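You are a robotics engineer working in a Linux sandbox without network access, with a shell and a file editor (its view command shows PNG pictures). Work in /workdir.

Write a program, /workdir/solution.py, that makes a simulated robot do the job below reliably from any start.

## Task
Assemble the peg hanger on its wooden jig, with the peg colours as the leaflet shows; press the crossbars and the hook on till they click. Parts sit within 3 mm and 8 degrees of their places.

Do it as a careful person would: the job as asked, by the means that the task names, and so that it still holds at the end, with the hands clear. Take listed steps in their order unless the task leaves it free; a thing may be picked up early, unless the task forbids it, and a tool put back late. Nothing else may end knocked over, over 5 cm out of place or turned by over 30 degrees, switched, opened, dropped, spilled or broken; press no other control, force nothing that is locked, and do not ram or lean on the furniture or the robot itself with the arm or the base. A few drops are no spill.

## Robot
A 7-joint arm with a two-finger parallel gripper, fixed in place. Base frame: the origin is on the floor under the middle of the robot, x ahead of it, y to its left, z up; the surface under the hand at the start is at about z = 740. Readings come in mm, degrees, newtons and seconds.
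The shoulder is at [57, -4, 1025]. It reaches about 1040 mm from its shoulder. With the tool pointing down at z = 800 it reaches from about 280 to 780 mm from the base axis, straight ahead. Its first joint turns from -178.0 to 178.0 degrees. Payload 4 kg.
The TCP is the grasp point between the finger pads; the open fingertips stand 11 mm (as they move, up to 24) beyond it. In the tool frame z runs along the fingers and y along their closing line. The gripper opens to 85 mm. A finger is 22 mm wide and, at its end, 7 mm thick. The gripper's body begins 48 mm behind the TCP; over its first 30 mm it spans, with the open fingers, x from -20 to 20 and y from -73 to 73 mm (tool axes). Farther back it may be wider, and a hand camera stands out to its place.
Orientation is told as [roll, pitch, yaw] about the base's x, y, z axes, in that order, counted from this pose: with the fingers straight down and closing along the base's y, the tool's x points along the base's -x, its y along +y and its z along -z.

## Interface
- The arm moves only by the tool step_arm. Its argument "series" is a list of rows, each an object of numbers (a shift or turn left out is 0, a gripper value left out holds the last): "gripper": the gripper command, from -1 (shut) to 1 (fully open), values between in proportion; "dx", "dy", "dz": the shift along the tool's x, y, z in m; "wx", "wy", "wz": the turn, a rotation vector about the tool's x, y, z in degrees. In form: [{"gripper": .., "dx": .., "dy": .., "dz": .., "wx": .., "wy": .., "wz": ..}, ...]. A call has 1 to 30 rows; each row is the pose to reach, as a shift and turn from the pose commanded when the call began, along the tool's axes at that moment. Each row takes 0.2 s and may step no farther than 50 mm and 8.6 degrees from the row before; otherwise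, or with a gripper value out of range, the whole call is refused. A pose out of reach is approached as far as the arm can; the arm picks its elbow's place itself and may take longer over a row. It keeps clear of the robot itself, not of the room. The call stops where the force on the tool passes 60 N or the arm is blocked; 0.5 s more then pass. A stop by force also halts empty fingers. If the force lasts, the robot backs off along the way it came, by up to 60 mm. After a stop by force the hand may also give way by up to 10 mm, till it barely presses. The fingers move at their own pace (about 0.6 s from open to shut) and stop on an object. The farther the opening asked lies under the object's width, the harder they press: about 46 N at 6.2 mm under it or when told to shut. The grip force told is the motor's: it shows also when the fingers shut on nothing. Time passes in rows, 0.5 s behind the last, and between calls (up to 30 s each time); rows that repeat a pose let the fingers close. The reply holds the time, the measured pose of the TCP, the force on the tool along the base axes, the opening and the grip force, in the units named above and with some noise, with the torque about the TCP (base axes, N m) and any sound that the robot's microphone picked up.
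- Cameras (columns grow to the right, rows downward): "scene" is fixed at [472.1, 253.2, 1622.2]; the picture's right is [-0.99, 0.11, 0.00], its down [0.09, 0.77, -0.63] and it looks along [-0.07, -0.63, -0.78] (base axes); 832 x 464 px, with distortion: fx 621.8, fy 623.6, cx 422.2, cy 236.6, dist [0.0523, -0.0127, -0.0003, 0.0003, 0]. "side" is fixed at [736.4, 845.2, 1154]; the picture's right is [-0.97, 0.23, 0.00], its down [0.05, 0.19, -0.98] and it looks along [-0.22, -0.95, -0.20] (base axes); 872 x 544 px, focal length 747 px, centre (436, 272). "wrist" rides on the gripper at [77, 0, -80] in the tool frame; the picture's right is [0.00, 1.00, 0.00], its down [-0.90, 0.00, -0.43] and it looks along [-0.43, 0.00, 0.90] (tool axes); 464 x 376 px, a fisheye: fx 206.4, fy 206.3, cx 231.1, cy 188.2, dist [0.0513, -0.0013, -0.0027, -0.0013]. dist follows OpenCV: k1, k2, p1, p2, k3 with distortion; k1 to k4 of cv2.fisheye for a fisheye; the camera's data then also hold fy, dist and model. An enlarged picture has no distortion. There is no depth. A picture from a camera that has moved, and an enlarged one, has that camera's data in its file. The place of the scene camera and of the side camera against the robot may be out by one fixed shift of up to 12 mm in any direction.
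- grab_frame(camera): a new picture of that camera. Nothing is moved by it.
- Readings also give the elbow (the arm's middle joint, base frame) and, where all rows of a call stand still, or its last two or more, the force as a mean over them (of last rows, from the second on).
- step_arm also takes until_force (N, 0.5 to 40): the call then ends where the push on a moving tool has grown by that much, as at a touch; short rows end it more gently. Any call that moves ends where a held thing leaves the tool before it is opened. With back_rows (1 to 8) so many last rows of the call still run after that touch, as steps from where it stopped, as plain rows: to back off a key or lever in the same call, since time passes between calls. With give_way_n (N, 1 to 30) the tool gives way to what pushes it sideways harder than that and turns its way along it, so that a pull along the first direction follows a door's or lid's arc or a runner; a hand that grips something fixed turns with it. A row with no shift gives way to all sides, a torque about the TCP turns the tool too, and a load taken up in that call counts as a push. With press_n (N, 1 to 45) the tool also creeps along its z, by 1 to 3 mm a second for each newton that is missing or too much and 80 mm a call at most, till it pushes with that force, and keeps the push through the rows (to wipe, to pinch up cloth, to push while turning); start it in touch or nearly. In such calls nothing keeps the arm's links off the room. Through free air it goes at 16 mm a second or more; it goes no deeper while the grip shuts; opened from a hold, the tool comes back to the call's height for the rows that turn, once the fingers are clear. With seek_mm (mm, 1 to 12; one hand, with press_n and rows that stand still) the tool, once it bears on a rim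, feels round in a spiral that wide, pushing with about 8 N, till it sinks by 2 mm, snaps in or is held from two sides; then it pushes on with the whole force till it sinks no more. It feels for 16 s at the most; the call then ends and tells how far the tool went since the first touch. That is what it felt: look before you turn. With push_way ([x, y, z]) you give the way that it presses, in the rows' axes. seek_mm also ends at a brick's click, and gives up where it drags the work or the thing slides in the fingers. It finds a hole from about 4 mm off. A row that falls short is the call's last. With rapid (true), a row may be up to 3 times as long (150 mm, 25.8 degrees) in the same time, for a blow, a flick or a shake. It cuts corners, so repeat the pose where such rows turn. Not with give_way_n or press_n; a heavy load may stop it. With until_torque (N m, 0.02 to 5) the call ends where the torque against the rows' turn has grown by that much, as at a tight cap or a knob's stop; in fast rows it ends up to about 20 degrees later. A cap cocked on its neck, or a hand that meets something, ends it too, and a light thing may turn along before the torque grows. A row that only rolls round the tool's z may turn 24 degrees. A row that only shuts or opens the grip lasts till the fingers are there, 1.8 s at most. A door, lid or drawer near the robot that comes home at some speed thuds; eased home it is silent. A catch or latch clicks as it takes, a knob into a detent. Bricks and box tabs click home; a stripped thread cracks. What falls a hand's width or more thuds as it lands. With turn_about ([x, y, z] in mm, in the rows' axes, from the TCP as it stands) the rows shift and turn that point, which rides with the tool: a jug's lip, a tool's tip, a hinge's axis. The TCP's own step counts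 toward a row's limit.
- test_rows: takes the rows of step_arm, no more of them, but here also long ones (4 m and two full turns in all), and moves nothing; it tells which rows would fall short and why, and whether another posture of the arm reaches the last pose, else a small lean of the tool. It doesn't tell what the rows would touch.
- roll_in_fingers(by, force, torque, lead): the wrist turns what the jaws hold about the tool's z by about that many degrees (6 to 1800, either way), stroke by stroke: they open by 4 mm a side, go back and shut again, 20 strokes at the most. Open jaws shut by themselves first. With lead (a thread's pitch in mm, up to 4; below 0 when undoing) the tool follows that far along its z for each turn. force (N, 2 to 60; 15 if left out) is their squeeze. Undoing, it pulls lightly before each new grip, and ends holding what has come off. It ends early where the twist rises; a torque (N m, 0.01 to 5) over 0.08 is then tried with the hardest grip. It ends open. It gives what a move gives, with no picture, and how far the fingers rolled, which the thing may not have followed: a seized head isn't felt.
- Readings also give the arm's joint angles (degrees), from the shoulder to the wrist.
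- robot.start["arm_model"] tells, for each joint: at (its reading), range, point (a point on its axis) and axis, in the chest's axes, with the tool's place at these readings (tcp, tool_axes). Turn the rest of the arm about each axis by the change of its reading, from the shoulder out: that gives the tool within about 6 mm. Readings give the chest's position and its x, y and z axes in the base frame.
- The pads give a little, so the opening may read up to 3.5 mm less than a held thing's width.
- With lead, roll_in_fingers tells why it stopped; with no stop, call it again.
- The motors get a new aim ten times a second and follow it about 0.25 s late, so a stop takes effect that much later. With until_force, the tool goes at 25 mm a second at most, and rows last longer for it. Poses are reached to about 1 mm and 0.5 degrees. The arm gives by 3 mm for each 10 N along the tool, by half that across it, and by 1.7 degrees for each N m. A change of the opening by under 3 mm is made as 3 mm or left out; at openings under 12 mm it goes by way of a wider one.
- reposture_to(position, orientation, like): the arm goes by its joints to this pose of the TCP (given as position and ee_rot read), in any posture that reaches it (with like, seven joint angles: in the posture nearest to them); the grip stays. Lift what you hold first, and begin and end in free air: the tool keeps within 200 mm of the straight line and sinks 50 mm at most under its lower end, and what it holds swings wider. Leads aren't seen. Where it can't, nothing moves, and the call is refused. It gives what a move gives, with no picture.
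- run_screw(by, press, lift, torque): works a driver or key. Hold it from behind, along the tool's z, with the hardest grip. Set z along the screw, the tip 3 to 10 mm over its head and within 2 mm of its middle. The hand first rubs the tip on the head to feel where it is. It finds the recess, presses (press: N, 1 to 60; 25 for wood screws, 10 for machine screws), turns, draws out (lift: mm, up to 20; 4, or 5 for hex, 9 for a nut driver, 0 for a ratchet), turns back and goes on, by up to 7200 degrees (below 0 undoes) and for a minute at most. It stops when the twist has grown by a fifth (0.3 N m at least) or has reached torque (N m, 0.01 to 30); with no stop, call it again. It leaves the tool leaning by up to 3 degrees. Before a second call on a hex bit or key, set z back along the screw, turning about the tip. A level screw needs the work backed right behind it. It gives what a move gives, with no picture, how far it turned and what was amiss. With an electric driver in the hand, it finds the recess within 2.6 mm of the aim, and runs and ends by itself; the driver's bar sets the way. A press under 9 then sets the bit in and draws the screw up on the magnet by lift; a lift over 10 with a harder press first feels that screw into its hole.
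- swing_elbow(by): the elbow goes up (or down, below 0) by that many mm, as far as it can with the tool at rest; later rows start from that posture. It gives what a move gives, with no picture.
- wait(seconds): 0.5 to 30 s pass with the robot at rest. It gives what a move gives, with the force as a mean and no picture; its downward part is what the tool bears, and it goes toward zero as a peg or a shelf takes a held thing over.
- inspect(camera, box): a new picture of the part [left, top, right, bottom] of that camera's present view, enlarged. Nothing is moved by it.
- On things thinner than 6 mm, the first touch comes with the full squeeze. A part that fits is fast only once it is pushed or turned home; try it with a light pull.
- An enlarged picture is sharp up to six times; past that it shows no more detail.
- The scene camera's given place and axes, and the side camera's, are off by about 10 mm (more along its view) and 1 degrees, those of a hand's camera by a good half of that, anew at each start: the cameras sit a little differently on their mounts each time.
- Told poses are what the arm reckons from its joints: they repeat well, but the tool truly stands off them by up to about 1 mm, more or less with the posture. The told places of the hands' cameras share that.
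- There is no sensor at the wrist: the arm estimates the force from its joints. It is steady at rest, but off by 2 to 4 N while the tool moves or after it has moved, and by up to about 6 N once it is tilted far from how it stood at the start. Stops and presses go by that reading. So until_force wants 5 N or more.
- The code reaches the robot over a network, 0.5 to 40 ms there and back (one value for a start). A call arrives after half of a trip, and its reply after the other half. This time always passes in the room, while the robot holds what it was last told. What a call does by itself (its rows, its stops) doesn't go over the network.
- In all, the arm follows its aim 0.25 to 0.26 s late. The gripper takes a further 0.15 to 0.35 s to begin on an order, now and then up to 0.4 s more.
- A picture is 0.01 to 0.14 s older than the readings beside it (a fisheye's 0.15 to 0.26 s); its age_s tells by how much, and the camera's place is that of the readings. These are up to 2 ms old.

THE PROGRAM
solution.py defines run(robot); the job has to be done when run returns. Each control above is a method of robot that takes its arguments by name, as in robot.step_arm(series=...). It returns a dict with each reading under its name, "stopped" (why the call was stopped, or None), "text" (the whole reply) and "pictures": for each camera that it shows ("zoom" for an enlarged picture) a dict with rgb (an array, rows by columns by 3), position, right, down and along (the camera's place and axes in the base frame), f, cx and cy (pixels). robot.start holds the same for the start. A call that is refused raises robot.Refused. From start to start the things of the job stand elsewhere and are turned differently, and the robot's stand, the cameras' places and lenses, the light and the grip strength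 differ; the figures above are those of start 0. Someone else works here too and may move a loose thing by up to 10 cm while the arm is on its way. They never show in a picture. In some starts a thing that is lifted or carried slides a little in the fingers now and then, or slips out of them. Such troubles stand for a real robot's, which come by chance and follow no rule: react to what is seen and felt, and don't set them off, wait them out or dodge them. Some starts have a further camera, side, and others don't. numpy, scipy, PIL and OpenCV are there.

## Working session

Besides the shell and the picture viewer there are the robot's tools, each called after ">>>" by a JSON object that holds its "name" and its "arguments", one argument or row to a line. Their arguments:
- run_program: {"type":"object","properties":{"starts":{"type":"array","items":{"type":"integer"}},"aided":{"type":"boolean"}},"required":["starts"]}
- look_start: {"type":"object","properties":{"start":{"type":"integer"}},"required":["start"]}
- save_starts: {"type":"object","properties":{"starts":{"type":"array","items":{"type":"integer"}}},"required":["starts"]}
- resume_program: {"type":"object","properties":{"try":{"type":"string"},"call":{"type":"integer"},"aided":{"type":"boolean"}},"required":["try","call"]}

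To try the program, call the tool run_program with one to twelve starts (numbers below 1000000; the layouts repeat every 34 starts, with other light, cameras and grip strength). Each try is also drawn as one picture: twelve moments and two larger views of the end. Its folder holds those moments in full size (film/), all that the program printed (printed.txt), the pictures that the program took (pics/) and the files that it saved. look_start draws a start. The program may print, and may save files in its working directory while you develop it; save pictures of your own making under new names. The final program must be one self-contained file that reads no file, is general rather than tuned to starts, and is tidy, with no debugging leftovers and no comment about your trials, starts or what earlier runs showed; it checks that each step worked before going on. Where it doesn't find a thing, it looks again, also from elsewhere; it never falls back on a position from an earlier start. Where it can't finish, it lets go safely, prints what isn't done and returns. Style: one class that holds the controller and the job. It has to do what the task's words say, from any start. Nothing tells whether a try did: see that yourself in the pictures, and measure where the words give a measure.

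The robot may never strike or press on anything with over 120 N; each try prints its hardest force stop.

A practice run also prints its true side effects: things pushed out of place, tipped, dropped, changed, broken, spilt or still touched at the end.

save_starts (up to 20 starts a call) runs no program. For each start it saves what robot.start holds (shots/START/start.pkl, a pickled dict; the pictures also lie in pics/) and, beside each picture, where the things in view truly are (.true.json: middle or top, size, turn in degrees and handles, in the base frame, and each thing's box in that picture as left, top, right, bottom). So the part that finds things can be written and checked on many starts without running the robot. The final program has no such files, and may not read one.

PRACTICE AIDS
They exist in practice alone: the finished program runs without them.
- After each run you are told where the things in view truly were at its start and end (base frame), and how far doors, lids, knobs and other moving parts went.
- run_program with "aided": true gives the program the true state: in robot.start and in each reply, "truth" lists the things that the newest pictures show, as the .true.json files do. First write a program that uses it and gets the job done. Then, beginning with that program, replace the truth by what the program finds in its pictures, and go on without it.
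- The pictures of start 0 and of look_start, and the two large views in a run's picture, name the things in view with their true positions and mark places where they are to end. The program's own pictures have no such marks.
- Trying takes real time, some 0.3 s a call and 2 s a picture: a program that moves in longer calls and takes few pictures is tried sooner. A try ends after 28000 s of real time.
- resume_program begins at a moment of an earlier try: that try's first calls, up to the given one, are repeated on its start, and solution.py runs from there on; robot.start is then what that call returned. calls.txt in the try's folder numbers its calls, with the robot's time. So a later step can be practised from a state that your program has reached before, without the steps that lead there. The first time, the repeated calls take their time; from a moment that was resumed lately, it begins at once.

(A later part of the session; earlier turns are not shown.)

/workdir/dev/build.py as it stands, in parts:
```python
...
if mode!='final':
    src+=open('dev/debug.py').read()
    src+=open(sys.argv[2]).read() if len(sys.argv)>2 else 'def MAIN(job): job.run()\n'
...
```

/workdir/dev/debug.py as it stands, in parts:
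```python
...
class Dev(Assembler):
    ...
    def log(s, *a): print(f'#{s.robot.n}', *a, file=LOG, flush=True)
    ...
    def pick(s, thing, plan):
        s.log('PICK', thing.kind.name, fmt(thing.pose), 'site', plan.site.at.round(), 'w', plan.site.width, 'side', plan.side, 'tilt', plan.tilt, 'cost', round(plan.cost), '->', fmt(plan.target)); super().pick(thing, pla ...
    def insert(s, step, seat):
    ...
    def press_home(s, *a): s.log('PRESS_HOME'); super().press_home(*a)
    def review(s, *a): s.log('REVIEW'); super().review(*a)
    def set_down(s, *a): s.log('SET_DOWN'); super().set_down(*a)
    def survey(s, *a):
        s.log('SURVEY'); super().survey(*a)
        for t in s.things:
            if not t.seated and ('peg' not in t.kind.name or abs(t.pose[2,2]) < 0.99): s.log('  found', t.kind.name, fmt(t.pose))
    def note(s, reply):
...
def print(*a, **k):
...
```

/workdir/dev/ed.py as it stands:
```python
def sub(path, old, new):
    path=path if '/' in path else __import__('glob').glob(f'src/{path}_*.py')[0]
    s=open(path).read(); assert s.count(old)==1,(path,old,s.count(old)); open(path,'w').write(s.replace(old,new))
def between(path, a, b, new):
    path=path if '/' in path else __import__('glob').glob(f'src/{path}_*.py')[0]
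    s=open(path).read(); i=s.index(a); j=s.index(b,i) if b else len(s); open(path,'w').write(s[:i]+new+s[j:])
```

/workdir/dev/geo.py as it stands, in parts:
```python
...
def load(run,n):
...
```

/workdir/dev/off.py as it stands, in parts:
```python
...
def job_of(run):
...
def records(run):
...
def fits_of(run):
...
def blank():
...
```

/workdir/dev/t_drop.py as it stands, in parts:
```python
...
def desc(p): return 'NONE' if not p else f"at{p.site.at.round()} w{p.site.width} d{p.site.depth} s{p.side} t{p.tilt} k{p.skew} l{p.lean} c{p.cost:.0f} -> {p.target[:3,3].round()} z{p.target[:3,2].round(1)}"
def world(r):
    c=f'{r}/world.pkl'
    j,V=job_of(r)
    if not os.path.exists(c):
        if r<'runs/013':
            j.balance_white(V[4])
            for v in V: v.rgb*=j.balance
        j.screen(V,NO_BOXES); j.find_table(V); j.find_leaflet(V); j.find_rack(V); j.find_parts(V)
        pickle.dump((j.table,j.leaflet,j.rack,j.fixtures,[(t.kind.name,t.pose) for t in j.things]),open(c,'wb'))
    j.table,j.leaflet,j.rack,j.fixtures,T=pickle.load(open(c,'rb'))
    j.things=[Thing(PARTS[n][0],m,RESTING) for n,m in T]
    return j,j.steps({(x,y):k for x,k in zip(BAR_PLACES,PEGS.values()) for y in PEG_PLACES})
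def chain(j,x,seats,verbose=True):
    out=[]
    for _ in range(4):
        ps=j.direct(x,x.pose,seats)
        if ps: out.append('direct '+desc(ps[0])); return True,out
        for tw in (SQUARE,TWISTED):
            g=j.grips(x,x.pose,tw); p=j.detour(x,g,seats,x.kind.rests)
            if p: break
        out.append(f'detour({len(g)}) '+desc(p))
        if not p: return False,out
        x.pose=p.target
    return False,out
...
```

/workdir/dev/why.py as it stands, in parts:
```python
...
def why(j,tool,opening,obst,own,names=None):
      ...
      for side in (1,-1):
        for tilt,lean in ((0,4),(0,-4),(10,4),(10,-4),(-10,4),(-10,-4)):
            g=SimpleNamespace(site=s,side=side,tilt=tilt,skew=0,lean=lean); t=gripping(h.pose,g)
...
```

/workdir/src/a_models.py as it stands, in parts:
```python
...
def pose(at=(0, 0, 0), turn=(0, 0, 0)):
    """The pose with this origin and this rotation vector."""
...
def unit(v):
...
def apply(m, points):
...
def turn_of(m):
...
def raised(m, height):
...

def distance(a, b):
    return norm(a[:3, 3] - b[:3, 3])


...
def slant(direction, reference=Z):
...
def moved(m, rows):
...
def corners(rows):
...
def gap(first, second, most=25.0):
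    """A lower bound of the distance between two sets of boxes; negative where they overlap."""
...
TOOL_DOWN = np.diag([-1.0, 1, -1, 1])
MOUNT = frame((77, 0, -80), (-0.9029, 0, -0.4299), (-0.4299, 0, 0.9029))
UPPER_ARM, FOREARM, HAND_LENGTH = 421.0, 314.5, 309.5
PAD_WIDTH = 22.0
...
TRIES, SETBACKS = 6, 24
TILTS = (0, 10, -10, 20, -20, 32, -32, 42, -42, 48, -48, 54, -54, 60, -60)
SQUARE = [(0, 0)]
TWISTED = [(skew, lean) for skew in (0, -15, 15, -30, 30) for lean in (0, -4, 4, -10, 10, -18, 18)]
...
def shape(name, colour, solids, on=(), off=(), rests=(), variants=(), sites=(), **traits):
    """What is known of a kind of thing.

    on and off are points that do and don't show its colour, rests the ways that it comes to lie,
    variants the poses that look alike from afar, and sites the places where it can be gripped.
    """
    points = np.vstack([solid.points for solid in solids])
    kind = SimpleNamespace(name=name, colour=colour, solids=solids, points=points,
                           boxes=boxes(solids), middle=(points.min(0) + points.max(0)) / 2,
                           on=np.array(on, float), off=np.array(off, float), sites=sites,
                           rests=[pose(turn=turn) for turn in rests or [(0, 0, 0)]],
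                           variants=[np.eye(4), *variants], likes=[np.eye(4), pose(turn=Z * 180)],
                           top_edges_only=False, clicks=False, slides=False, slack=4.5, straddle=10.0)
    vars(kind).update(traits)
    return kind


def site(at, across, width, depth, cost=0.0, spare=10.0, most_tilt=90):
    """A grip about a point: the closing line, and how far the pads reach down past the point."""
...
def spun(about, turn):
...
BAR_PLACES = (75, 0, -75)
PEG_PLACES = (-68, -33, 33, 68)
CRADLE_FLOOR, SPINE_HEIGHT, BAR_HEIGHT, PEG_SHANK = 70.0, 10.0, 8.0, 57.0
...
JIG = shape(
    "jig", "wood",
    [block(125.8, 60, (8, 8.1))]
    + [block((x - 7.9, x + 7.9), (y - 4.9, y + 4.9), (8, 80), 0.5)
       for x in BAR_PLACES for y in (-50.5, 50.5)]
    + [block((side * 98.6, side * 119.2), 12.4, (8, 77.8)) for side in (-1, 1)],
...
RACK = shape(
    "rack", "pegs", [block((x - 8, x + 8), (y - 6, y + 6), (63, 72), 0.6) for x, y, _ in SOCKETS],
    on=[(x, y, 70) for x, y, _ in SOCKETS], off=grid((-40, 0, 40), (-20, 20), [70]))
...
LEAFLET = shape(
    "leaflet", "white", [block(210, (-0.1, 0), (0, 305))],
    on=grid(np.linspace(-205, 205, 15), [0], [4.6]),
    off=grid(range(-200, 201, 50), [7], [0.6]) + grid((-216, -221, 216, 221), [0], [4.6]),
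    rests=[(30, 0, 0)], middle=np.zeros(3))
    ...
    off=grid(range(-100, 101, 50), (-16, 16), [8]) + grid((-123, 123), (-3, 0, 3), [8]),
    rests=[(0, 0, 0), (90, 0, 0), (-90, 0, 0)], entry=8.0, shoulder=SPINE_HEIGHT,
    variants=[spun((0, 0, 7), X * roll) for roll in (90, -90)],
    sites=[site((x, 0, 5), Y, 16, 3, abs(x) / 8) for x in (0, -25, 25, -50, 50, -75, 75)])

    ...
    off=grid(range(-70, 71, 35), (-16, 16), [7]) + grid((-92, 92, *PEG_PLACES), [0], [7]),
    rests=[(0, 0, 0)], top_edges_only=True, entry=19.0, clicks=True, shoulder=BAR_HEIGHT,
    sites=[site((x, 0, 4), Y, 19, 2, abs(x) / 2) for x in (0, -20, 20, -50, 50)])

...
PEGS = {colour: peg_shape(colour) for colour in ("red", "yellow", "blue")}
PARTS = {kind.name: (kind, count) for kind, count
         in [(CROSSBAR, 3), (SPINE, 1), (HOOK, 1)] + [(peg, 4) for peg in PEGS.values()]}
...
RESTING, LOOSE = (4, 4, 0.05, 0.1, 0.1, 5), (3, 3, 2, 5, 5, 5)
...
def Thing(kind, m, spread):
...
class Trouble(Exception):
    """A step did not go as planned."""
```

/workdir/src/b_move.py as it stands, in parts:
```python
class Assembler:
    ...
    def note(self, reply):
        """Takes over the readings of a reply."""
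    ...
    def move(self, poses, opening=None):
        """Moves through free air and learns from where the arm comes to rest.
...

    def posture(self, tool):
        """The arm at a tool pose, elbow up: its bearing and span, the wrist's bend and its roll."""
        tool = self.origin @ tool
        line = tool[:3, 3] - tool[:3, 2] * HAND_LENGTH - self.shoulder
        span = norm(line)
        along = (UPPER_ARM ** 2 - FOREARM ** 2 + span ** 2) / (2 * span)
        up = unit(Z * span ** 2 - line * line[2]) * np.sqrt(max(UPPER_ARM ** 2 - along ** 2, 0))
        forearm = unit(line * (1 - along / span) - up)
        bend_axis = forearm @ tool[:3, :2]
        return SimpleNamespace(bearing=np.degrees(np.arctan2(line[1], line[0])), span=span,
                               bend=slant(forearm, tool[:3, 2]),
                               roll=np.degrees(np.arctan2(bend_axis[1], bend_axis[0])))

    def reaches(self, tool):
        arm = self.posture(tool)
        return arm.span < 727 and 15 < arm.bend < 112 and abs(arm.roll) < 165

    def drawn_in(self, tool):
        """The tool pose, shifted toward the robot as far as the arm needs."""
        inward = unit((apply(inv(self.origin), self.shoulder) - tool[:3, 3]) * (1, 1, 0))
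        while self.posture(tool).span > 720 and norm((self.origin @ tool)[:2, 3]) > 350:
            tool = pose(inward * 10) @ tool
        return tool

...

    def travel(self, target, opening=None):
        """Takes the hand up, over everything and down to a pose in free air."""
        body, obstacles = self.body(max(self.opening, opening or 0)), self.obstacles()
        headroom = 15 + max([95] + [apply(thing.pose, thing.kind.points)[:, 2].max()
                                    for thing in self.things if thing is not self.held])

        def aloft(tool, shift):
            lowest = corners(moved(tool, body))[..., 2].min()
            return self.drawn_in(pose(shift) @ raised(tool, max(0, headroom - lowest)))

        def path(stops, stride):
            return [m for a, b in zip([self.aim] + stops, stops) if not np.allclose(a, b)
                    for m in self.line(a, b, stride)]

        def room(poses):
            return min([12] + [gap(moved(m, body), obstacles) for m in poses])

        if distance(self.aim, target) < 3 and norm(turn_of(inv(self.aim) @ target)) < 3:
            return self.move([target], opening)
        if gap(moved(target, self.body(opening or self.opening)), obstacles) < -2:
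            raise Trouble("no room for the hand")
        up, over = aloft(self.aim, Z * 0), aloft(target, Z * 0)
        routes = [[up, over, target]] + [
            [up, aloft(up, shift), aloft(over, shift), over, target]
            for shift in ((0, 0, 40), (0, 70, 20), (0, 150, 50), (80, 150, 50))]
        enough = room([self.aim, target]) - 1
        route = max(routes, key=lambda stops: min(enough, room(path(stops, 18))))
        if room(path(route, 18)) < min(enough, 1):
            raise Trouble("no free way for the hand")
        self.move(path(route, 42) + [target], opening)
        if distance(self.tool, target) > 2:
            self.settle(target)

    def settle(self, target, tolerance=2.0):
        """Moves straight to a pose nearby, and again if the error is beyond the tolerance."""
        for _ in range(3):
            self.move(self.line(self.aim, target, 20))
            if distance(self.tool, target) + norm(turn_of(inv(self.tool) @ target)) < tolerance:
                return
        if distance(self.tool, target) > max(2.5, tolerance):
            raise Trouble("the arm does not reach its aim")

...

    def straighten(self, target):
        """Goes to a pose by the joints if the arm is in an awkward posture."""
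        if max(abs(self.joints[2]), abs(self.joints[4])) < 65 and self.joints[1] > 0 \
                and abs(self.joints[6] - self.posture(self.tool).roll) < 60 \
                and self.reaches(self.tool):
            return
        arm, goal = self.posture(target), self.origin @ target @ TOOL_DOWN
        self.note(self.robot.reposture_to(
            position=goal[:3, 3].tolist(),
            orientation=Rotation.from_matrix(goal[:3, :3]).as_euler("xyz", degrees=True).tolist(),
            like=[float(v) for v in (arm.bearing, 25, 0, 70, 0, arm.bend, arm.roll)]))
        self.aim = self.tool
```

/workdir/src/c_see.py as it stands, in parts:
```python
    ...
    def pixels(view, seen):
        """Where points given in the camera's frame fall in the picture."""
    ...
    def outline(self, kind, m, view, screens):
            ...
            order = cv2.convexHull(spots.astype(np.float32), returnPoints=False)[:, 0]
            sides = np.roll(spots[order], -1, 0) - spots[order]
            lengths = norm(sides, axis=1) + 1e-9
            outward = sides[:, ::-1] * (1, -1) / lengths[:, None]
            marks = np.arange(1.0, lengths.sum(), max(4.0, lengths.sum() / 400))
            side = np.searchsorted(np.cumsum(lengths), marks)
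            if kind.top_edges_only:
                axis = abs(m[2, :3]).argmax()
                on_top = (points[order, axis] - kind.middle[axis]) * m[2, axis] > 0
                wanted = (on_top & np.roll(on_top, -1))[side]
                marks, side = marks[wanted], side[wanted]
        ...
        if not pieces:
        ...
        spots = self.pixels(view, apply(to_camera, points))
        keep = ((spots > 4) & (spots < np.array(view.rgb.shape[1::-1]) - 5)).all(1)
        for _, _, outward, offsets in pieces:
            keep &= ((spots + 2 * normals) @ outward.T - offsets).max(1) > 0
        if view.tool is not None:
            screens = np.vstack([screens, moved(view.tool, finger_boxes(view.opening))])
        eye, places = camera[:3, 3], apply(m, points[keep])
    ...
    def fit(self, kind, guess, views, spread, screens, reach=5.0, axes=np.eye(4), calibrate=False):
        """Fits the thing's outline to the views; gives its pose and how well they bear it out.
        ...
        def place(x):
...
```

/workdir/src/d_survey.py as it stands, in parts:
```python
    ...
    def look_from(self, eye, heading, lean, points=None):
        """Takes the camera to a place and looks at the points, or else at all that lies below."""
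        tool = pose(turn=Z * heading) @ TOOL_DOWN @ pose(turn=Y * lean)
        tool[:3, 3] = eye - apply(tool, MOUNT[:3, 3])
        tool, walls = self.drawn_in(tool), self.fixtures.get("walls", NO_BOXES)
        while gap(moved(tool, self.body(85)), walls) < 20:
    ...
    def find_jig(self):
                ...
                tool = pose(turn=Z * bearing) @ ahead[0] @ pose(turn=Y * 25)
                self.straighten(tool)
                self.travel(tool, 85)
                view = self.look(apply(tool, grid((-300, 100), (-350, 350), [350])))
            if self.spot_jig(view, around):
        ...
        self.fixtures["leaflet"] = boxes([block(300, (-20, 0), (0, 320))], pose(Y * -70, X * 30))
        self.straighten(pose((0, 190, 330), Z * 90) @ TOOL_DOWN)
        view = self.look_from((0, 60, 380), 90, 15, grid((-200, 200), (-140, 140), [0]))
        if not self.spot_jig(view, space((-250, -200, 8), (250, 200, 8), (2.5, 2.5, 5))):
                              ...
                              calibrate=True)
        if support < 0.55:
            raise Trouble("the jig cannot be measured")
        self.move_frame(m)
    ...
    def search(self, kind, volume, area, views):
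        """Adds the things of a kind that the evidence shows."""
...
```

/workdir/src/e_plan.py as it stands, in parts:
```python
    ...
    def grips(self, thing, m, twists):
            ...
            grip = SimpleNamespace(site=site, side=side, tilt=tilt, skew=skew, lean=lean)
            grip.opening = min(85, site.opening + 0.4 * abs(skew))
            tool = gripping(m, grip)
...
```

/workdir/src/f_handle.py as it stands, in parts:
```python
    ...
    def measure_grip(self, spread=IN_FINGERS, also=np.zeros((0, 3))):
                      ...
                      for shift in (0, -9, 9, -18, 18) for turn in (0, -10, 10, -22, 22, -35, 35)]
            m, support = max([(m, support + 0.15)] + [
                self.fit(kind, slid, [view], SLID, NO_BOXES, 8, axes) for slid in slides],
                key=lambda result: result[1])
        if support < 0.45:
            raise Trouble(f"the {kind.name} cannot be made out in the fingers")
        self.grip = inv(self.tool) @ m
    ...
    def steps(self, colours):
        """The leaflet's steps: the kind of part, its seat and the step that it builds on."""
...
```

View /workdir/v/a.png

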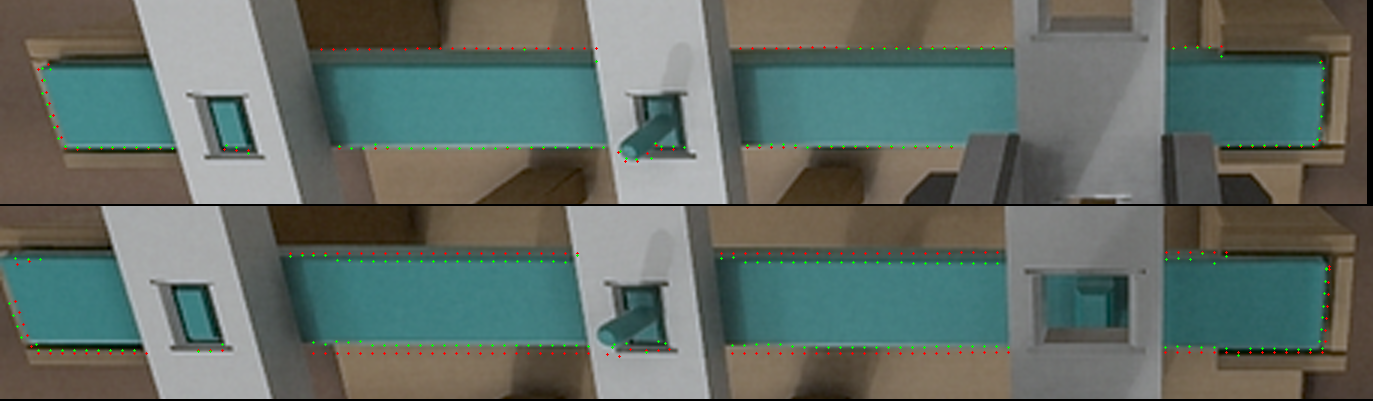

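```bash
cd /workdir && python - <<'E'
exec(open('dev/ed.py').read())
sub('c','''                on_top = (points[order, axis] - kind.middle[axis]) * m[2, axis] > 0''','''                on_top = (points[order, axis] - solid.place[axis, 3]) * m[2, axis] > 0''')
sub('c','''        keep = ((spots > 4) & (spots < np.array(view.rgb.shape[1::-1]) - 5)).all(1)
        for _, _, outward, offsets in pieces:
            keep &= ((spots + 2 * normals) @ outward.T - offsets).max(1) > 0
''','''        outer = np.all([((spots + 2 * normals) @ outward.T - offsets).max(1) > 0
                        for _, _, outward, offsets in pieces], axis=0)
        rims, ways = kind.rims[:, 0], np.diff(self.pixels(view, apply(to_camera, kind.rims)), axis=1)
        points = np.vstack([points[outer], rims])
        normals = np.vstack([normals[outer], *(ways / norm(ways, axis=2, keepdims=True))])
        spots = self.pixels(view, apply(to_camera, points))
        keep = ((spots > 4) & (spots < np.array(view.rgb.shape[1::-1]) - 5)).all(1)
''')
sub('a','''                           top_edges_only=False, clicks=False, slides=False, slack=4.5, straddle=10.0)''','''                           rims=np.zeros((0, 2, 3)), top_edges_only=False, clicks=False,
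                           slides=False, slack=4.5, straddle=10.0)''')
sub('a','''    variants the poses that look alike from afar, and sites the places where it can be gripped.
''','''    variants the poses that look alike from afar, and sites the places where it can be gripped.
    rims are points on the edges of its holes, each paired with a point inside the hole.
''')
sub('a','''    rests=[(0, 0, 0)], top_edges_only=True, entry=19.0, clicks=True, shoulder=BAR_HEIGHT,
''','''    rims=np.array([[(x + side * (half - inset), y, BAR_HEIGHT) for inset in (0, 1)]
                   for x, half in [(0, 6), *zip(PEG_PLACES, [4.9] * 4)]
                   for side in (-1, 1) for y in (-3, -1, 1, 3)]),
    top_edges_only=True, entry=19.0, clicks=True, shoulder=BAR_HEIGHT,
''')
sub('a','''    rests=[(0, 0, 0), (90, 0, 0), (-90, 0, 0)], entry=8.0, shoulder=SPINE_HEIGHT,
''','''    rests=[(0, 0, 0), (90, 0, 0), (-90, 0, 0)],
    top_edges_only=True, entry=8.0, shoulder=SPINE_HEIGHT,
''')
E
cat > dev/t_refit.py <<'E'
exec(open('dev/off.py').read())
KINDS={k.name:k for k in [JIG,RACK,LEAFLET]+[p[0] for p in PARTS.values()]}
import re
j=blank()
for run in sys.argv[2:]:
    F=fits_of(run); log=open(glob.glob(f'runs/{run}*')[0]+'/log.txt').read()
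    for n,f in F.items():
        if sys.argv[1] not in f.name: continue
        j.mount=f.mount; k=KINDS[f.name]
        m,s=j.fit(k,f.guess,[f.view],f.spread,f.screens,f.reach,f.axes)
        old=re.search(rf'fit{n} .*? sup (\S+) \[(.*?)\]',log); d=(inv(f.axes)@m)[:3,3]-np.array(old[2].split(),float)
        print(f'{n}:{old[1]}>{s:.2f}({d[0]:.1f},{d[1]:.1f},{d[2]:.1f})',end=' ')
    print()
E
python dev/t_refit.py spine 020_start3 020_start0 019; python dev/t_refit.py bar 020_start3 020_start0 019;  python - <<'E'
exec(open('dev/off.py').read())
R=records('runs/020_start3')
for k in list(range(186,212)):
    if 'joint angles' in R[k][2]: print(k,np.round(R[k][2]['joint angles']).astype(int),np.round(R[k][2]['elbow']).astype(int))
E
sed -n '/^#187 PICK/,/^#204/p' runs/020_start3/log.txt | grep step | cut -c1-100
```

```text
18:0.90>0.90(0.0,-0.0,0.0) 19:0.88>0.88(-0.0,0.0,-0.0) 21:0.93>0.93(0.0,-0.0,-0.0) 24:0.89>0.93(-0.0,-0.1,-0.0) 28:0.86>0.93(-0.0,-0.2,-0.0) 67:0.68>0.82(0.2,-0.2,0.0) 104:0.39>0.91(0.7,-1.3,-0.0) 115:0.86>0.92(0.0,-0.2,-0.0) 158:0.91>0.91(0.0,-0.0,-0.0) 
16:0.88>0.88(-0.0,0.0,0.0) 17:0.86>0.86(0.0,-0.0,-0.0) 19:0.93>0.93(0.0,-0.0,0.0) 22:0.92>0.89(-0.2,-0.2,-0.0) 26:0.89>0.89(0.1,-0.2,-0.0) 31:0.90>0.85(0.1,-0.1,-0.0) 72:0.87>0.87(-0.0,0.0,-0.0) 
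16:0.94>0.94(-0.0,-0.0,0.0) 17:0.88>0.88(0.0,-0.0,-0.0) 19:0.88>0.88(0.0,-0.0,0.0) 33:0.92>0.90(-0.1,-0.2,-0.0) 37:0.85>0.93(0.0,-0.1,-0.0) 41:0.85>0.76(0.3,-0.3,-0.0) 
22:0.96>0.91(0.0,0.3,0.0) 23:0.92>0.79(0.0,0.0,0.0) 25:0.96>0.91(0.0,0.0,0.4) 26:0.96>0.74(-0.0,0.1,0.0) 27:0.79>0.78(-0.0,0.0,-0.1) 29:0.96>0.92(-0.0,-0.0,0.4) 30:0.96>0.86(0.0,0.0,0.0) 31:0.29>0.41(-0.0,-0.0,-0.2) 68:0.26>0.16(-2.8,-0.0,0.8) 113:0.96>0.68(-0.0,0.0,0.0) 114:0.77>0.73(0.0,-0.0,-0.2) 116:0.96>0.86(0.0,-0.1,0.4) 
20:0.96>0.68(-0.0,0.0,0.0) 21:0.81>0.78(0.0,0.0,0.0) 23:0.96>0.86(0.0,-0.0,0.3) 24:0.96>0.71(-0.0,-0.0,0.0) 25:0.96>0.80(0.0,0.0,-0.2) 27:0.93>0.86(0.0,0.0,0.4) 28:0.96>0.86(-0.0,-0.0,0.3) 29:0.96>0.62(0.0,-0.0,0.0) 30:0.96>0.77(-0.0,-0.0,-0.0) 32:0.96>0.68(-0.0,0.0,-0.4) 
20:0.96>0.68(0.0,0.0,0.0) 31:0.96>0.80(-0.0,0.1,0.0) 32:0.81>0.75(-0.0,0.0,0.1) 34:0.96>0.86(-0.0,0.0,0.2) 35:0.96>0.73(-0.0,0.1,0.0) 36:0.96>0.80(0.0,0.0,-0.2) 38:0.93>0.86(0.0,0.1,0.4) 39:0.96>0.67(0.0,0.0,0.0) 40:0.96>0.77(0.1,0.0,0.0) 42:0.96>0.76(-0.0,0.0,0.0) 46:0.95>0.64(0.1,0.1,0.0) 51:0.95>0.86(0.1,0.1,-0.0) 56:0.95>0.72(0.0,-0.1,-0.0) 57:0.95>0.89(0.1,0.1,0.2) 62:0.95>0.96(0.1,0.0,-0.0) 63:0.82>0.69(0.1,0.1,-0.2) 68:0.95>0.75(0.0,0.0,0.0) 333:0.95>0.86(0.0,0.0,-0.0) 338:0.95>0.82(0.0,0.0,-0.0) 339:0.48>0.68(-0.2,0.1,0.4) 
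186 [-13  55 -11  73  11  52  16] [ 395  -85 1265]
187 [-14  50 -12  70  10  60  16] [ 370  -80 1298]
188 [-22  31  -6 109 -43  20 -58] [ 259  -88 1385]
189 [-64  62 -63 121 -52 -25 -72] [ 213 -335 1229]
191 [-63  63 -62 120 -52 -26 -72] [ 222 -336 1220]
192 [-58  71 -61 114 -46 -30 -74] [ 266 -340 1164]
193 [-58  71 -61 114 -46 -30 -74] [ 266 -340 1164]
194 [-58  64 -61 114 -54 -26 -72] [ 254 -323 1211]
195 [   3   72  -34   53 -110 -105   38] [ 458   13 1160]
196 [   3   76  -33   52 -110 -103   36] [ 467   16 1132]
198 [   3   77  -33   53 -109 -102   36] [ 469   17 1123]
199 [   4   79  -32   52 -109 -101   36] [ 471   20 1112]
200 [   4   78  -32   52 -109 -101   36] [ 471   20 1112]
201 [   4   78  -32   52 -109 -101   36] [ 471   20 1112]
202 [  10   78  -33   41 -110 -108   41] [ 467   65 1112]
203 [ -37   63  -66   73 -124  -78  137] [ 353 -228 1223]
204 [ -37   63  -66   73 -124  -78  137] [ 352 -229 1224]
206 [ -37   63  -66   74 -123  -77  137] [ 354 -231 1219]
207 [ -36   68  -63   76 -120  -71  135] [ 367 -237 1189]
208 [ -36   68  -63   76 -120  -71  135] [ 367 -236 1190]
209 [ -37   65  -65   75 -122  -75  136] [ 358 -232 1210]
210 [ -57   54  -46   63 -143  -77   60] [ 239 -286 1277]
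#189  step38 g26 [225.3 149.5 78.1] psi -30 lean 42 err [0.3 -0.2 -0.1] 0.4 F [-2 2 0] op 26.9  
#191  step3  [231.5 145.5 70.7] psi -30 lean 42 err [0 -0.6 -0.2] 0.4 F [-2 3 0] op 26.9  
#192  step17 uf [266.1 126 26.5] psi -30 lean 42 err [-0.2 -0.1 0.2] 0.1 F [-3 3 3] op 26.9  
#193  step3 g0 [266.1 126 26.5] psi -30 lean 42 err [-0.2 -0.1 0.2] 0.1 F [-3 3 3] op 16.0  
#194  step7  [266 126.2 66.6] psi -30 lean 42 err [-0.3 0.1 0.3] 0.1 F [-2 2 1] op 16.0  
#196  step28  [272.6 141.2 53.6] psi 30 lean 53 err [0.1 -0.4 -0.5] 0.1 F [2 -1 -3] op 16.0  
#198  step3  [271.8 141.5 37.9] psi 31 lean 53 err [-0.1 -0.3 -0.5] 0.2 F [-1 0 -1] op 16.0  
#199  step11 uf [272.5 141.8 24.2] psi 31 lean 53 err [0.5 0 4.3] 0.4 F [-2 0 6] op 16.0  
#200  step2  [272.5 142 24.2] psi 31 lean 53 err [0.1 0.2 0.3] 0.1 F [0 0 0] op 16.0  
#201  step3 g24 [272.5 142 24.2] psi 31 lean 53 err [0.1 0.2 0.3] 0.1 F [0 0 -1] op 24.1  
#202  step8  [321.3 170.7 66.2] psi 31 lean 53 err [0.4 0.2 0.1] 0.0 F [0 0 -3] op 24.1  
#204  step27 g22 [256.1 132.6 114] psi 120 lean 0 err [-0.4 0.1 0.5] 0.2 F [0 2 2] op 20.7  
```

```bash
cd /workdir && python dev/t_one.py 020_start3 3.2 31 113 27
```

```text
31 crossbar 0.41 [-0.75 -0.04 26.93] [180.     0.24   0.02] (464, 464, 3) 279
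113 crossbar 0.68 [256.87 131.82   0.  ] [  0.01  -0.   179.77] (464, 464, 3) 463
27 crossbar 0.78 [-0.04 -0.09 26.06] [ -0.01 179.92   0.24] (464, 464, 3) 281
```

View /workdir/v/a.png

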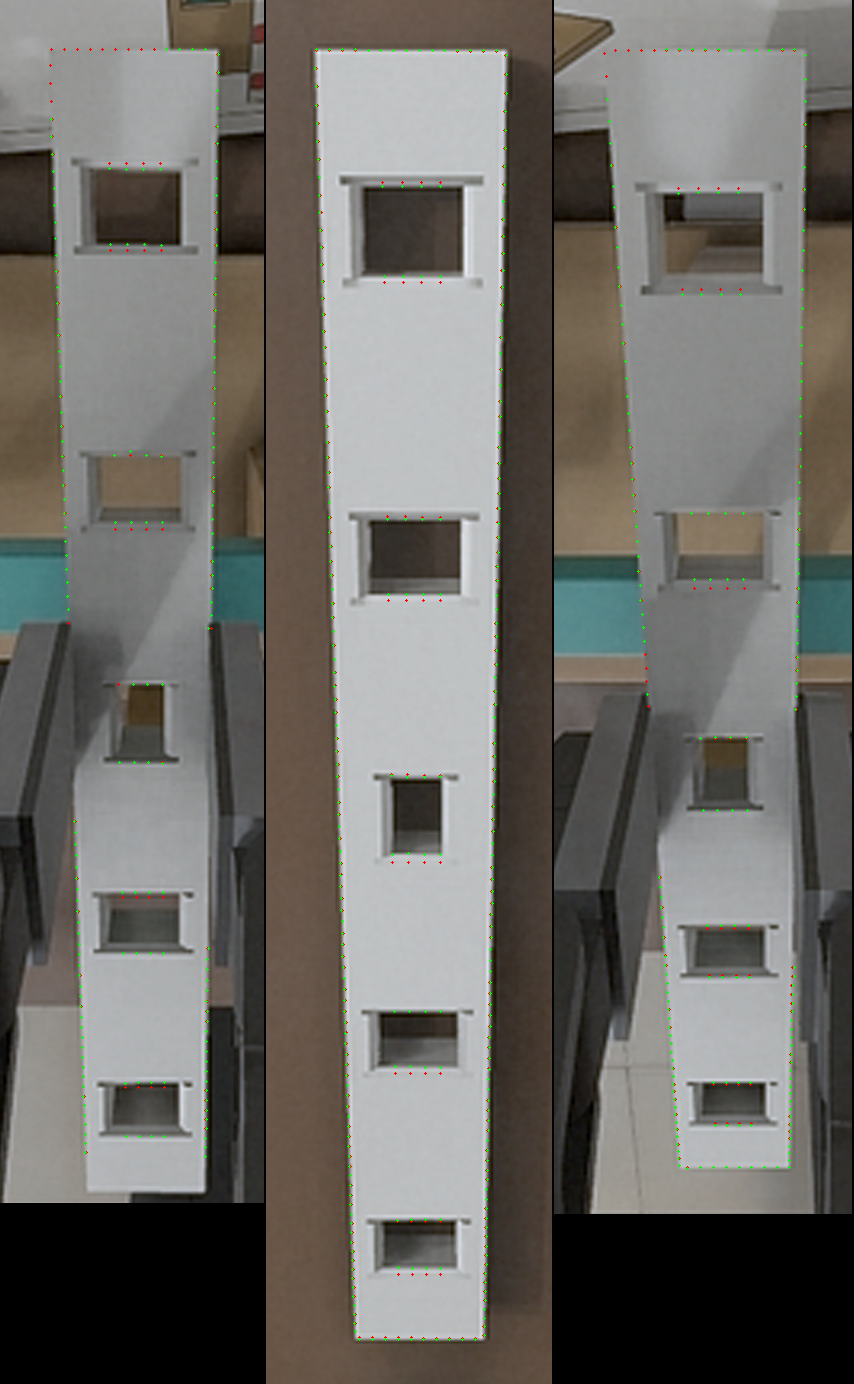

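```bash
cd /workdir && python - <<'E'
exec(open('dev/ed.py').read())
sub('c','''        rims, ways = kind.rims[:, 0], np.diff(self.pixels(view, apply(to_camera, kind.rims)), axis=1)
        points = np.vstack([points[outer], rims])
        normals = np.vstack([normals[outer], *(ways / norm(ways, axis=2, keepdims=True))])
''','''        rims = apply(to_camera, kind.rims)
        near = np.diff(norm(rims, axis=2))[:, 0] > 0.12
        ways = np.diff(self.pixels(view, rims[near]), axis=1)[:, 0]
        points = np.vstack([points[outer], kind.rims[near, 0]])
        normals = np.vstack([normals[outer], ways / norm(ways, axis=1, keepdims=True)])
''')
sub('a','for y in (-3, -1, 1, 3)]),','for y in np.linspace(-3, 3, 6)]),')
between('b','    def posture(','    def drawn_in','''    def posture(self, tool):
        """The arm at a tool pose, elbow up: its bearing and span, and the wrist's three joints."""
        tool = self.origin @ tool
        line = tool[:3, 3] - tool[:3, 2] * HAND_LENGTH - self.shoulder
        span = norm(line)
        along = (UPPER_ARM ** 2 - FOREARM ** 2 + span ** 2) / (2 * span)
        up = unit(Z * span ** 2 - line * line[2]) * np.sqrt(max(UPPER_ARM ** 2 - along ** 2, 0))
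        forearm = unit(line * (1 - along / span) - up)
        bend_axis = forearm @ tool[:3, :2]
        return SimpleNamespace(bearing=np.degrees(np.arctan2(line[1], line[0])), span=span,
                               twist=slant(unit(np.cross(forearm, tool[:3, 2])), unit(np.cross(Z, line))),
                               bend=slant(forearm, tool[:3, 2]),
                               roll=np.degrees(np.arctan2(bend_axis[1], bend_axis[0])))

    def reaches(self, tool):
        arm = self.posture(tool)
        return arm.span < 727 and arm.twist < 100 and 27 < arm.bend < 112 and abs(arm.roll) < 165

''')
between('b','    def travel(','    def settle','''    def travel(self, target, opening=None):
        """Takes the hand up, over everything and down to a pose in free air."""
        body, obstacles = self.body(max(self.opening, opening or 0)), self.obstacles()
        headroom = 15 + max([95] + [apply(thing.pose, thing.kind.points)[:, 2].max()
                                    for thing in self.things if thing is not self.held])

        def aloft(tool, shift=(0, 0, 0)):
            lowest = corners(moved(tool, body))[..., 2].min()
            return self.drawn_in(pose(shift) @ raised(tool, max(0, headroom - lowest)))

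        def path(stops, stride):
            return [m for a, b in zip([self.aim] + stops, stops) if not np.allclose(a, b)
                    for m in self.line(a, b, stride)]

        def room(poses):
            return min([12] + [gap(moved(m, body), obstacles) for m in poses])

        def merit(stops):
            poses = path(stops, 18)
            return min(enough, room(poses)) - 4 * any(self.posture(m).bend < 25 for m in poses)

        if distance(self.aim, target) < 3 and norm(turn_of(inv(self.aim) @ target)) < 3:
            return self.move([target], opening)
        if gap(moved(target, self.body(opening or self.opening)), obstacles) < -2:
            raise Trouble("no room for the hand")
        if self.awkward() and distance(self.aim, HOME) > 10:
            self.move(path([aloft(self.aim), pose(HOME[:3, 3] - self.aim[:3, 3]) @ self.aim], 42))
            self.straighten(HOME)
        up, over = aloft(self.aim), aloft(target)
        routes = [[up, over, target]] + [
            [up, aloft(upright(up), shift), aloft(upright(over), shift), over, target]
            for shift in ((0, 0, 0), (0, 0, 40), (0, 70, 20), (0, 150, 50), (80, 150, 50))]
        enough = room([self.aim, target]) - 1
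        route = max(routes, key=merit)
        if room(path(route, 18)) < min(enough, 1):
            raise Trouble("no free way for the hand")
        self.move(path(route, 42) + [target], opening)
        if distance(self.tool, target) > 2:
            self.settle(target)

''')
between('b','    def straighten(',None,'''    def awkward(self):
        """Whether the elbow has swung far aside or the wrist has flipped over."""
        return (abs(self.joints[2]) > 60 or min(self.joints[1], self.joints[5]) < 0
                or abs(self.joints[6] - self.posture(self.tool).roll) > 70)

    def straighten(self, target):
        """Goes to a pose in free air by the joints, into the plain posture."""
        arm, goal = self.posture(target), self.origin @ target @ TOOL_DOWN
        self.note(self.robot.reposture_to(
            position=goal[:3, 3].tolist(),
            orientation=Rotation.from_matrix(goal[:3, :3]).as_euler("xyz", degrees=True).tolist(),
            like=[float(v) for v in (arm.bearing, 25, 0, 70, 0, arm.bend, arm.roll)]))
        self.aim = self.tool
''')
sub('a','''def distance(a, b):''','''def upright(tool):
    return spun(tool[:3, 3], unit(np.cross(tool[:3, 2], -Z)) * slant(tool[:3, 2], -Z)) @ tool


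def distance(a, b):''')
sub('a','''UPPER_ARM, FOREARM''','''HOME = pose((0, 190, 330), Z * 90) @ TOOL_DOWN
UPPER_ARM, FOREARM''')
sub('d','''                self.straighten(tool)
                self.travel(tool, 85)
''','''                self.straighten(tool)
''')
sub('d','''        self.straighten(pose((0, 190, 330), Z * 90) @ TOOL_DOWN)
''','''        if self.awkward() or not self.reaches(self.tool):
            self.straighten(HOME)
''')
E
python dev/t_refit.py bar 020_start3 020_start0 019; python - <<'E'
exec(open('dev/t_drop.py').read().split("if __name__")[0])
j,_=world('runs/011_start3')
for run in ('020_start3','020_start0','019_start0'):
  R=records('runs/'+run); out=[]
  j.shoulder=np.add(R[0][2]["chest position"], (*R[0][2]["arm_model"]["point"][0][:2], R[0][2]["arm_model"]["point"][1][2]))
  for k,(n,kw,o) in enumerate(R):
    if 'joint angles' in o:
        j.note(o); a=j.posture(j.tool); q=o['joint angles']
        if j.awkward() or abs(q[2])>35 or abs(q[6]-a.roll)>35 or a.bend<35: out.append(f'{k}:{"AWK" if j.awkward() else ""} j3 {q[2]:.0f} j5 {q[4]:.0f}/{a.twist:.0f} j6 {q[5]:.0f}/{a.bend:.0f} j7 {q[6]:.0f}/{a.roll:.0f}')
  print(run,*out[:14],sep='\n')
E
```

```text
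22:0.96>0.98(-0.0,0.0,0.0) 23:0.92>0.88(0.0,0.0,0.3) 25:0.96>0.98(0.0,0.1,0.0) 26:0.96>0.98(-0.0,-0.0,0.0) 27:0.79>0.88(-0.0,0.0,0.1) 29:0.96>0.98(0.0,0.0,-0.2) 30:0.96>0.98(0.0,-0.0,-0.0) 31:0.29>0.68(-0.0,-0.1,0.4) 68:0.26>0.26(1.9,0.1,-0.6) 113:0.96>0.98(-0.0,0.0,0.0) 114:0.77>0.86(0.0,-0.0,0.2) 116:0.96>0.98(0.0,-0.0,0.0) 
20:0.96>0.98(-0.0,0.0,0.0) 21:0.81>0.82(0.1,0.0,0.4) 23:0.96>0.96(0.0,-0.0,-0.0) 24:0.96>0.98(-0.0,-0.0,0.0) 25:0.96>0.98(0.0,0.0,0.0) 27:0.93>0.93(0.0,0.0,-0.2) 28:0.96>0.97(-0.0,-0.0,-0.1) 29:0.96>0.98(0.0,-0.0,0.0) 30:0.96>0.94(0.0,-0.0,0.3) 32:0.96>0.98(-0.0,0.0,0.0) 
20:0.96>0.98(0.0,0.0,0.0) 31:0.96>0.98(-0.0,-0.0,0.0) 32:0.81>0.82(0.0,0.0,0.3) 34:0.96>0.96(-0.0,0.0,-0.0) 35:0.96>0.98(0.0,0.1,0.0) 36:0.96>0.98(0.0,0.0,0.0) 38:0.93>0.93(0.0,0.0,0.0) 39:0.96>0.98(0.0,0.0,0.0) 40:0.96>0.94(0.1,0.0,0.3) 42:0.96>0.98(-0.0,0.0,-0.0) 46:0.95>0.95(0.0,0.0,0.0) 51:0.95>0.95(0.0,0.0,-0.0) 56:0.95>0.95(0.0,-0.0,0.0) 57:0.95>0.81(0.1,0.1,0.1) 62:0.95>0.95(0.0,-0.0,-0.0) 63:0.82>0.82(0.1,0.1,-0.2) 68:0.95>0.95(0.0,-0.0,0.0) 333:0.95>0.95(-0.0,-0.0,-0.0) 338:0.95>0.95(0.0,0.0,0.0) 339:0.48>0.57(-0.3,0.1,0.6) 
020_start3
0: j3 -58 j5 32/0 j6 82/75 j7 152/178
14: j3 -45 j5 11/28 j6 60/64 j7 82/110
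26: j3 -8 j5 1/3 j6 28/29 j7 2/6
34: j3 -6 j5 -9/56 j6 2/4 j7 15/61
145: j3 5 j5 -7/4 j6 28/28 j7 10/7
188: j3 -6 j5 -43/49 j6 20/22 j7 -58/-52
189:AWK j3 -63 j5 -52/122 j6 -25/30 j7 -72/-23
191:AWK j3 -62 j5 -52/123 j6 -26/30 j7 -72/-22
192:AWK j3 -61 j5 -46/131 j6 -30/31 j7 -74/-17
193:AWK j3 -61 j5 -46/131 j6 -30/31 j7 -74/-17
194:AWK j3 -61 j5 -54/123 j6 -26/27 j7 -72/-26
195:AWK j3 -34 j5 -110/44 j6 -105/91 j7 38/-133
196:AWK j3 -33 j5 -110/44 j6 -103/89 j7 36/-135
198:AWK j3 -33 j5 -109/44 j6 -102/88 j7 36/-135
020_start0
6: j3 40 j5 -2/29 j6 56/61 j7 -91/-116
22: j3 8 j5 8/11 j6 28/28 j7 -17/-20
26: j3 -5 j5 -20/22 j6 33/34 j7 45/47
34: j3 -18 j5 -34/77 j6 4/12 j7 55/95
42: j3 41 j5 -32/0 j6 64/58 j7 -58/-83
43: j3 41 j5 -32/0 j6 64/58 j7 -58/-83
46: j3 41 j5 -33/0 j6 63/56 j7 -58/-83
47: j3 40 j5 -33/0 j6 62/55 j7 -58/-83
48: j3 40 j5 -33/0 j6 61/54 j7 -58/-83
49: j3 40 j5 -33/0 j6 61/55 j7 -58/-83
50: j3 40 j5 -33/0 j6 61/55 j7 -58/-83
51: j3 44 j5 -30/0 j6 70/64 j7 -60/-83
112: j3 -6 j5 7/0 j6 31/31 j7 100/106
113: j3 -6 j5 7/0 j6 31/31 j7 100/106
019_start0
6: j3 39 j5 -2/28 j6 56/61 j7 -91/-115
22: j3 8 j5 8/11 j6 27/27 j7 -17/-20
26: j3 -2 j5 -22/23 j6 33/34 j7 46/47
34: j3 -18 j5 -34/78 j6 4/12 j7 55/96
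42: j3 39 j5 -31/0 j6 63/58 j7 -60/-83
43: j3 39 j5 -31/0 j6 63/58 j7 -60/-83
46: j3 39 j5 -30/1 j6 61/56 j7 -60/-84
47: j3 39 j5 -31/1 j6 61/55 j7 -60/-84
48: j3 38 j5 -31/0 j6 60/55 j7 -59/-83
49: j3 38 j5 -31/0 j6 60/55 j7 -59/-83
50: j3 38 j5 -31/0 j6 60/54 j7 -59/-83
51: j3 41 j5 -28/0 j6 69/64 j7 -62/-83
58: j3 49 j5 -12/16 j6 71/72 j7 -71/-94
70: j3 20 j5 3/11 j6 27/28 j7 -12/-20
```

```bash
cd /workdir && python - <<'E'
exec(open('dev/ed.py').read())
sub('d','''        tool = pose(turn=Z * heading) @ TOOL_DOWN @ pose(turn=Y * lean)
        tool[:3, 3] = eye - apply(tool, MOUNT[:3, 3])
''','''        for less in range(0, 30, 5):
            tool = pose(turn=Z * heading) @ TOOL_DOWN @ pose(turn=Y * (lean - less))
            tool[:3, 3] = eye - apply(tool, MOUNT[:3, 3])
            if self.posture(tool).bend > 28 and self.posture(tool).twist < 100:
                break
''')
sub('f','''        if support < 0.55:
            slides''','''        if support < 0.55:
            slides''')
sub('f','''            m, support = max([(m, support + 0.15)] + [''','''            m, support = max([(m, support + 0.2)] + [''')
sub('f','''        if support < 0.45:
            raise Trouble(f"the {kind.name} cannot be made out''','''        if support < 0.5:
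            raise Trouble(f"the {kind.name} cannot be made out''')
sub('dev/why.py',"for tilt,lean in ((0,4),(0,-4),(10,4),(10,-4),(-10,4),(-10,-4)):","for tilt,lean in ((0,4),(0,-4),(10,4),(10,-4),(-10,4),(-10,-4)):")
E
cat dev/t_plan.py; python - <<'E'
import json,glob,pickle,numpy as np
# where the hook is in each layout is not in the truth; list jig base positions from the rack
for s in range(34):
    T=[]
    for f in glob.glob(f'/workdir/shots/{s}/pics/*.true.json'): T+=json.load(open(f))['things']
    print(s,sorted({t['name'] for t in T if 'peg' not in t['name']}),end='; ') if s<3 else None
E
```

```text
exec(open('dev/off.py').read())
def desc(p): return 'NONE' if not p else f"at{p.site.at.round()} ax{p.site.across.round(1)} s{p.side} t{p.tilt} c{p.cost:.0f} -> {p.target[:3,3].round()} z{p.target[:3,2].round(1)}"
if __name__=='__main__':
  for r in sorted(glob.glob(sys.argv[1])):
    j,V=job_of(r)
    if r<'runs/013':
        j.balance_white(V[4])
        for v in V: v.rgb*=j.balance
    j.find_table(V); j.find_leaflet(V); j.find_rack(V); j.find_parts(V); print(r,len(j.things))
    steps=j.steps({(x,y):k for x,k in zip(BAR_PLACES,PEGS.values()) for y in PEG_PLACES})
    for h in [x for x in j.things if x.kind is HOOK]:
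        if gap(moved(h.pose, HOOK.boxes), boxes([block(125, 90, (0, 100))])) < 25:
            p=j.detour(h,h.pose,j.seats(steps[-1]),HOOK.rests); print('    early',desc(p))
            if p: h.pose=p.target
    for st in steps:
        t=time.time(); loose=[x for x in j.things if x.kind is st.kind and not x.seated]
        for _ in range(4):
            ways=[(p,x) for x in loose for p in j.plans(x,x.pose,j.seats(st))]
            if ways: break
            p=j.detour(loose[0],loose[0].pose,j.seats(st),st.kind.rests); print('    detour',desc(p))
            if not p: break
            loose[0].pose=p.target
        if not ways: print('  FAIL',st.kind.name); x=loose[0]; x.pose=st.seat; x.seated=True; continue
        p,x=min(ways,key=lambda w:w[0].cost); x.pose=p.target; x.seated=True
        if p.cost>4: print('  ',st.kind.name,desc(p),round(time.time()-t,1))
0 ['hanger spine', 'white crossbar']; 1 ['hanger spine', 'white crossbar']; 2 ['hanger spine', 'white crossbar']; 
```

```bash
cd /workdir && python - <<'E'
exec(open('dev/ed.py').read())
sub('a','TILTS = (0, 10, -10,','TILTS = (0, 4, -4, 10, -10,')
sub('e','grip.opening = min(85, site.opening + 0.4 * abs(skew))','grip.opening = min(85, site.opening + 0.4 * abs(skew) - 3 * (twists is TWISTED))')
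sub('dev/debug.py','''        for t in s.things:
            if not t.seated and''','''        if not os.path.exists('world.pkl'): pickle.dump((s.table, s.leaflet, s.rack, s.fixtures, [(t.kind.name, t.pose) for t in s.things], s.origin, s.mount, s.shoulder), open('world.pkl', 'wb'))
        for t in s.things:
            if not t.seated and''')
sub('dev/debug.py',"'tilt', plan.tilt, 'cost'","'tilt', plan.tilt, plan.skew, plan.lean, 'cost'")
sub('dev/debug.py',"    def review(s","    def straighten(s, *a): s.log('STRAIGHTEN', np.round(s.joints)); super().straighten(*a)\n    def review(s")
between('dev/t_drop.py','def world(r)','def chain','''def world(r):
    W=pickle.load(open(f'{r}/world.pkl','rb'))
    if len(W)==5: j,V=job_of(r)
    else: j=blank(); j.origin,j.mount,j.shoulder=W[5:]
    j.table,j.leaflet,j.rack,j.fixtures,T=W[:5]
    j.things=[Thing(PARTS[n][0],m,RESTING) for n,m in T]
    return j,j.steps({(x,y):k for x,k in zip(BAR_PLACES,PEGS.values()) for y in PEG_PLACES})
''')
E
python dev/t_drop.py
```

```text
[[ -0.06   0.09  -0.99  45.75]
 [  1.     0.    -0.06 -78.  ]
 [  0.    -1.    -0.09   9.51]
 [  0.     0.     0.     1.  ]] [  20.07 -110.46    0.  ]
detour(0) NONE
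6
detour(90) at[ 0.  0. 62.] w16 d4.5 s-1 t32 k-30 l10 c93 -> [252.  12.   0.] z[0. 0. 1.]
direct at[ 0.  0. 62.] w12 d2.5 s1 t0 k0 l0 c0 -> [ 0. 33. 31.] z[0. 0. 1.]
3
detour(101) at[ 0.  0. 62.] w12 d6.5 s1 t32 k-30 l10 c93 -> [252.  12.   0.] z[0. 0. 1.]
direct at[ 0.  0. 62.] w12 d2.5 s1 t0 k0 l0 c0 -> [ 0. 33. 31.] z[0. 0. 1.]
3
```

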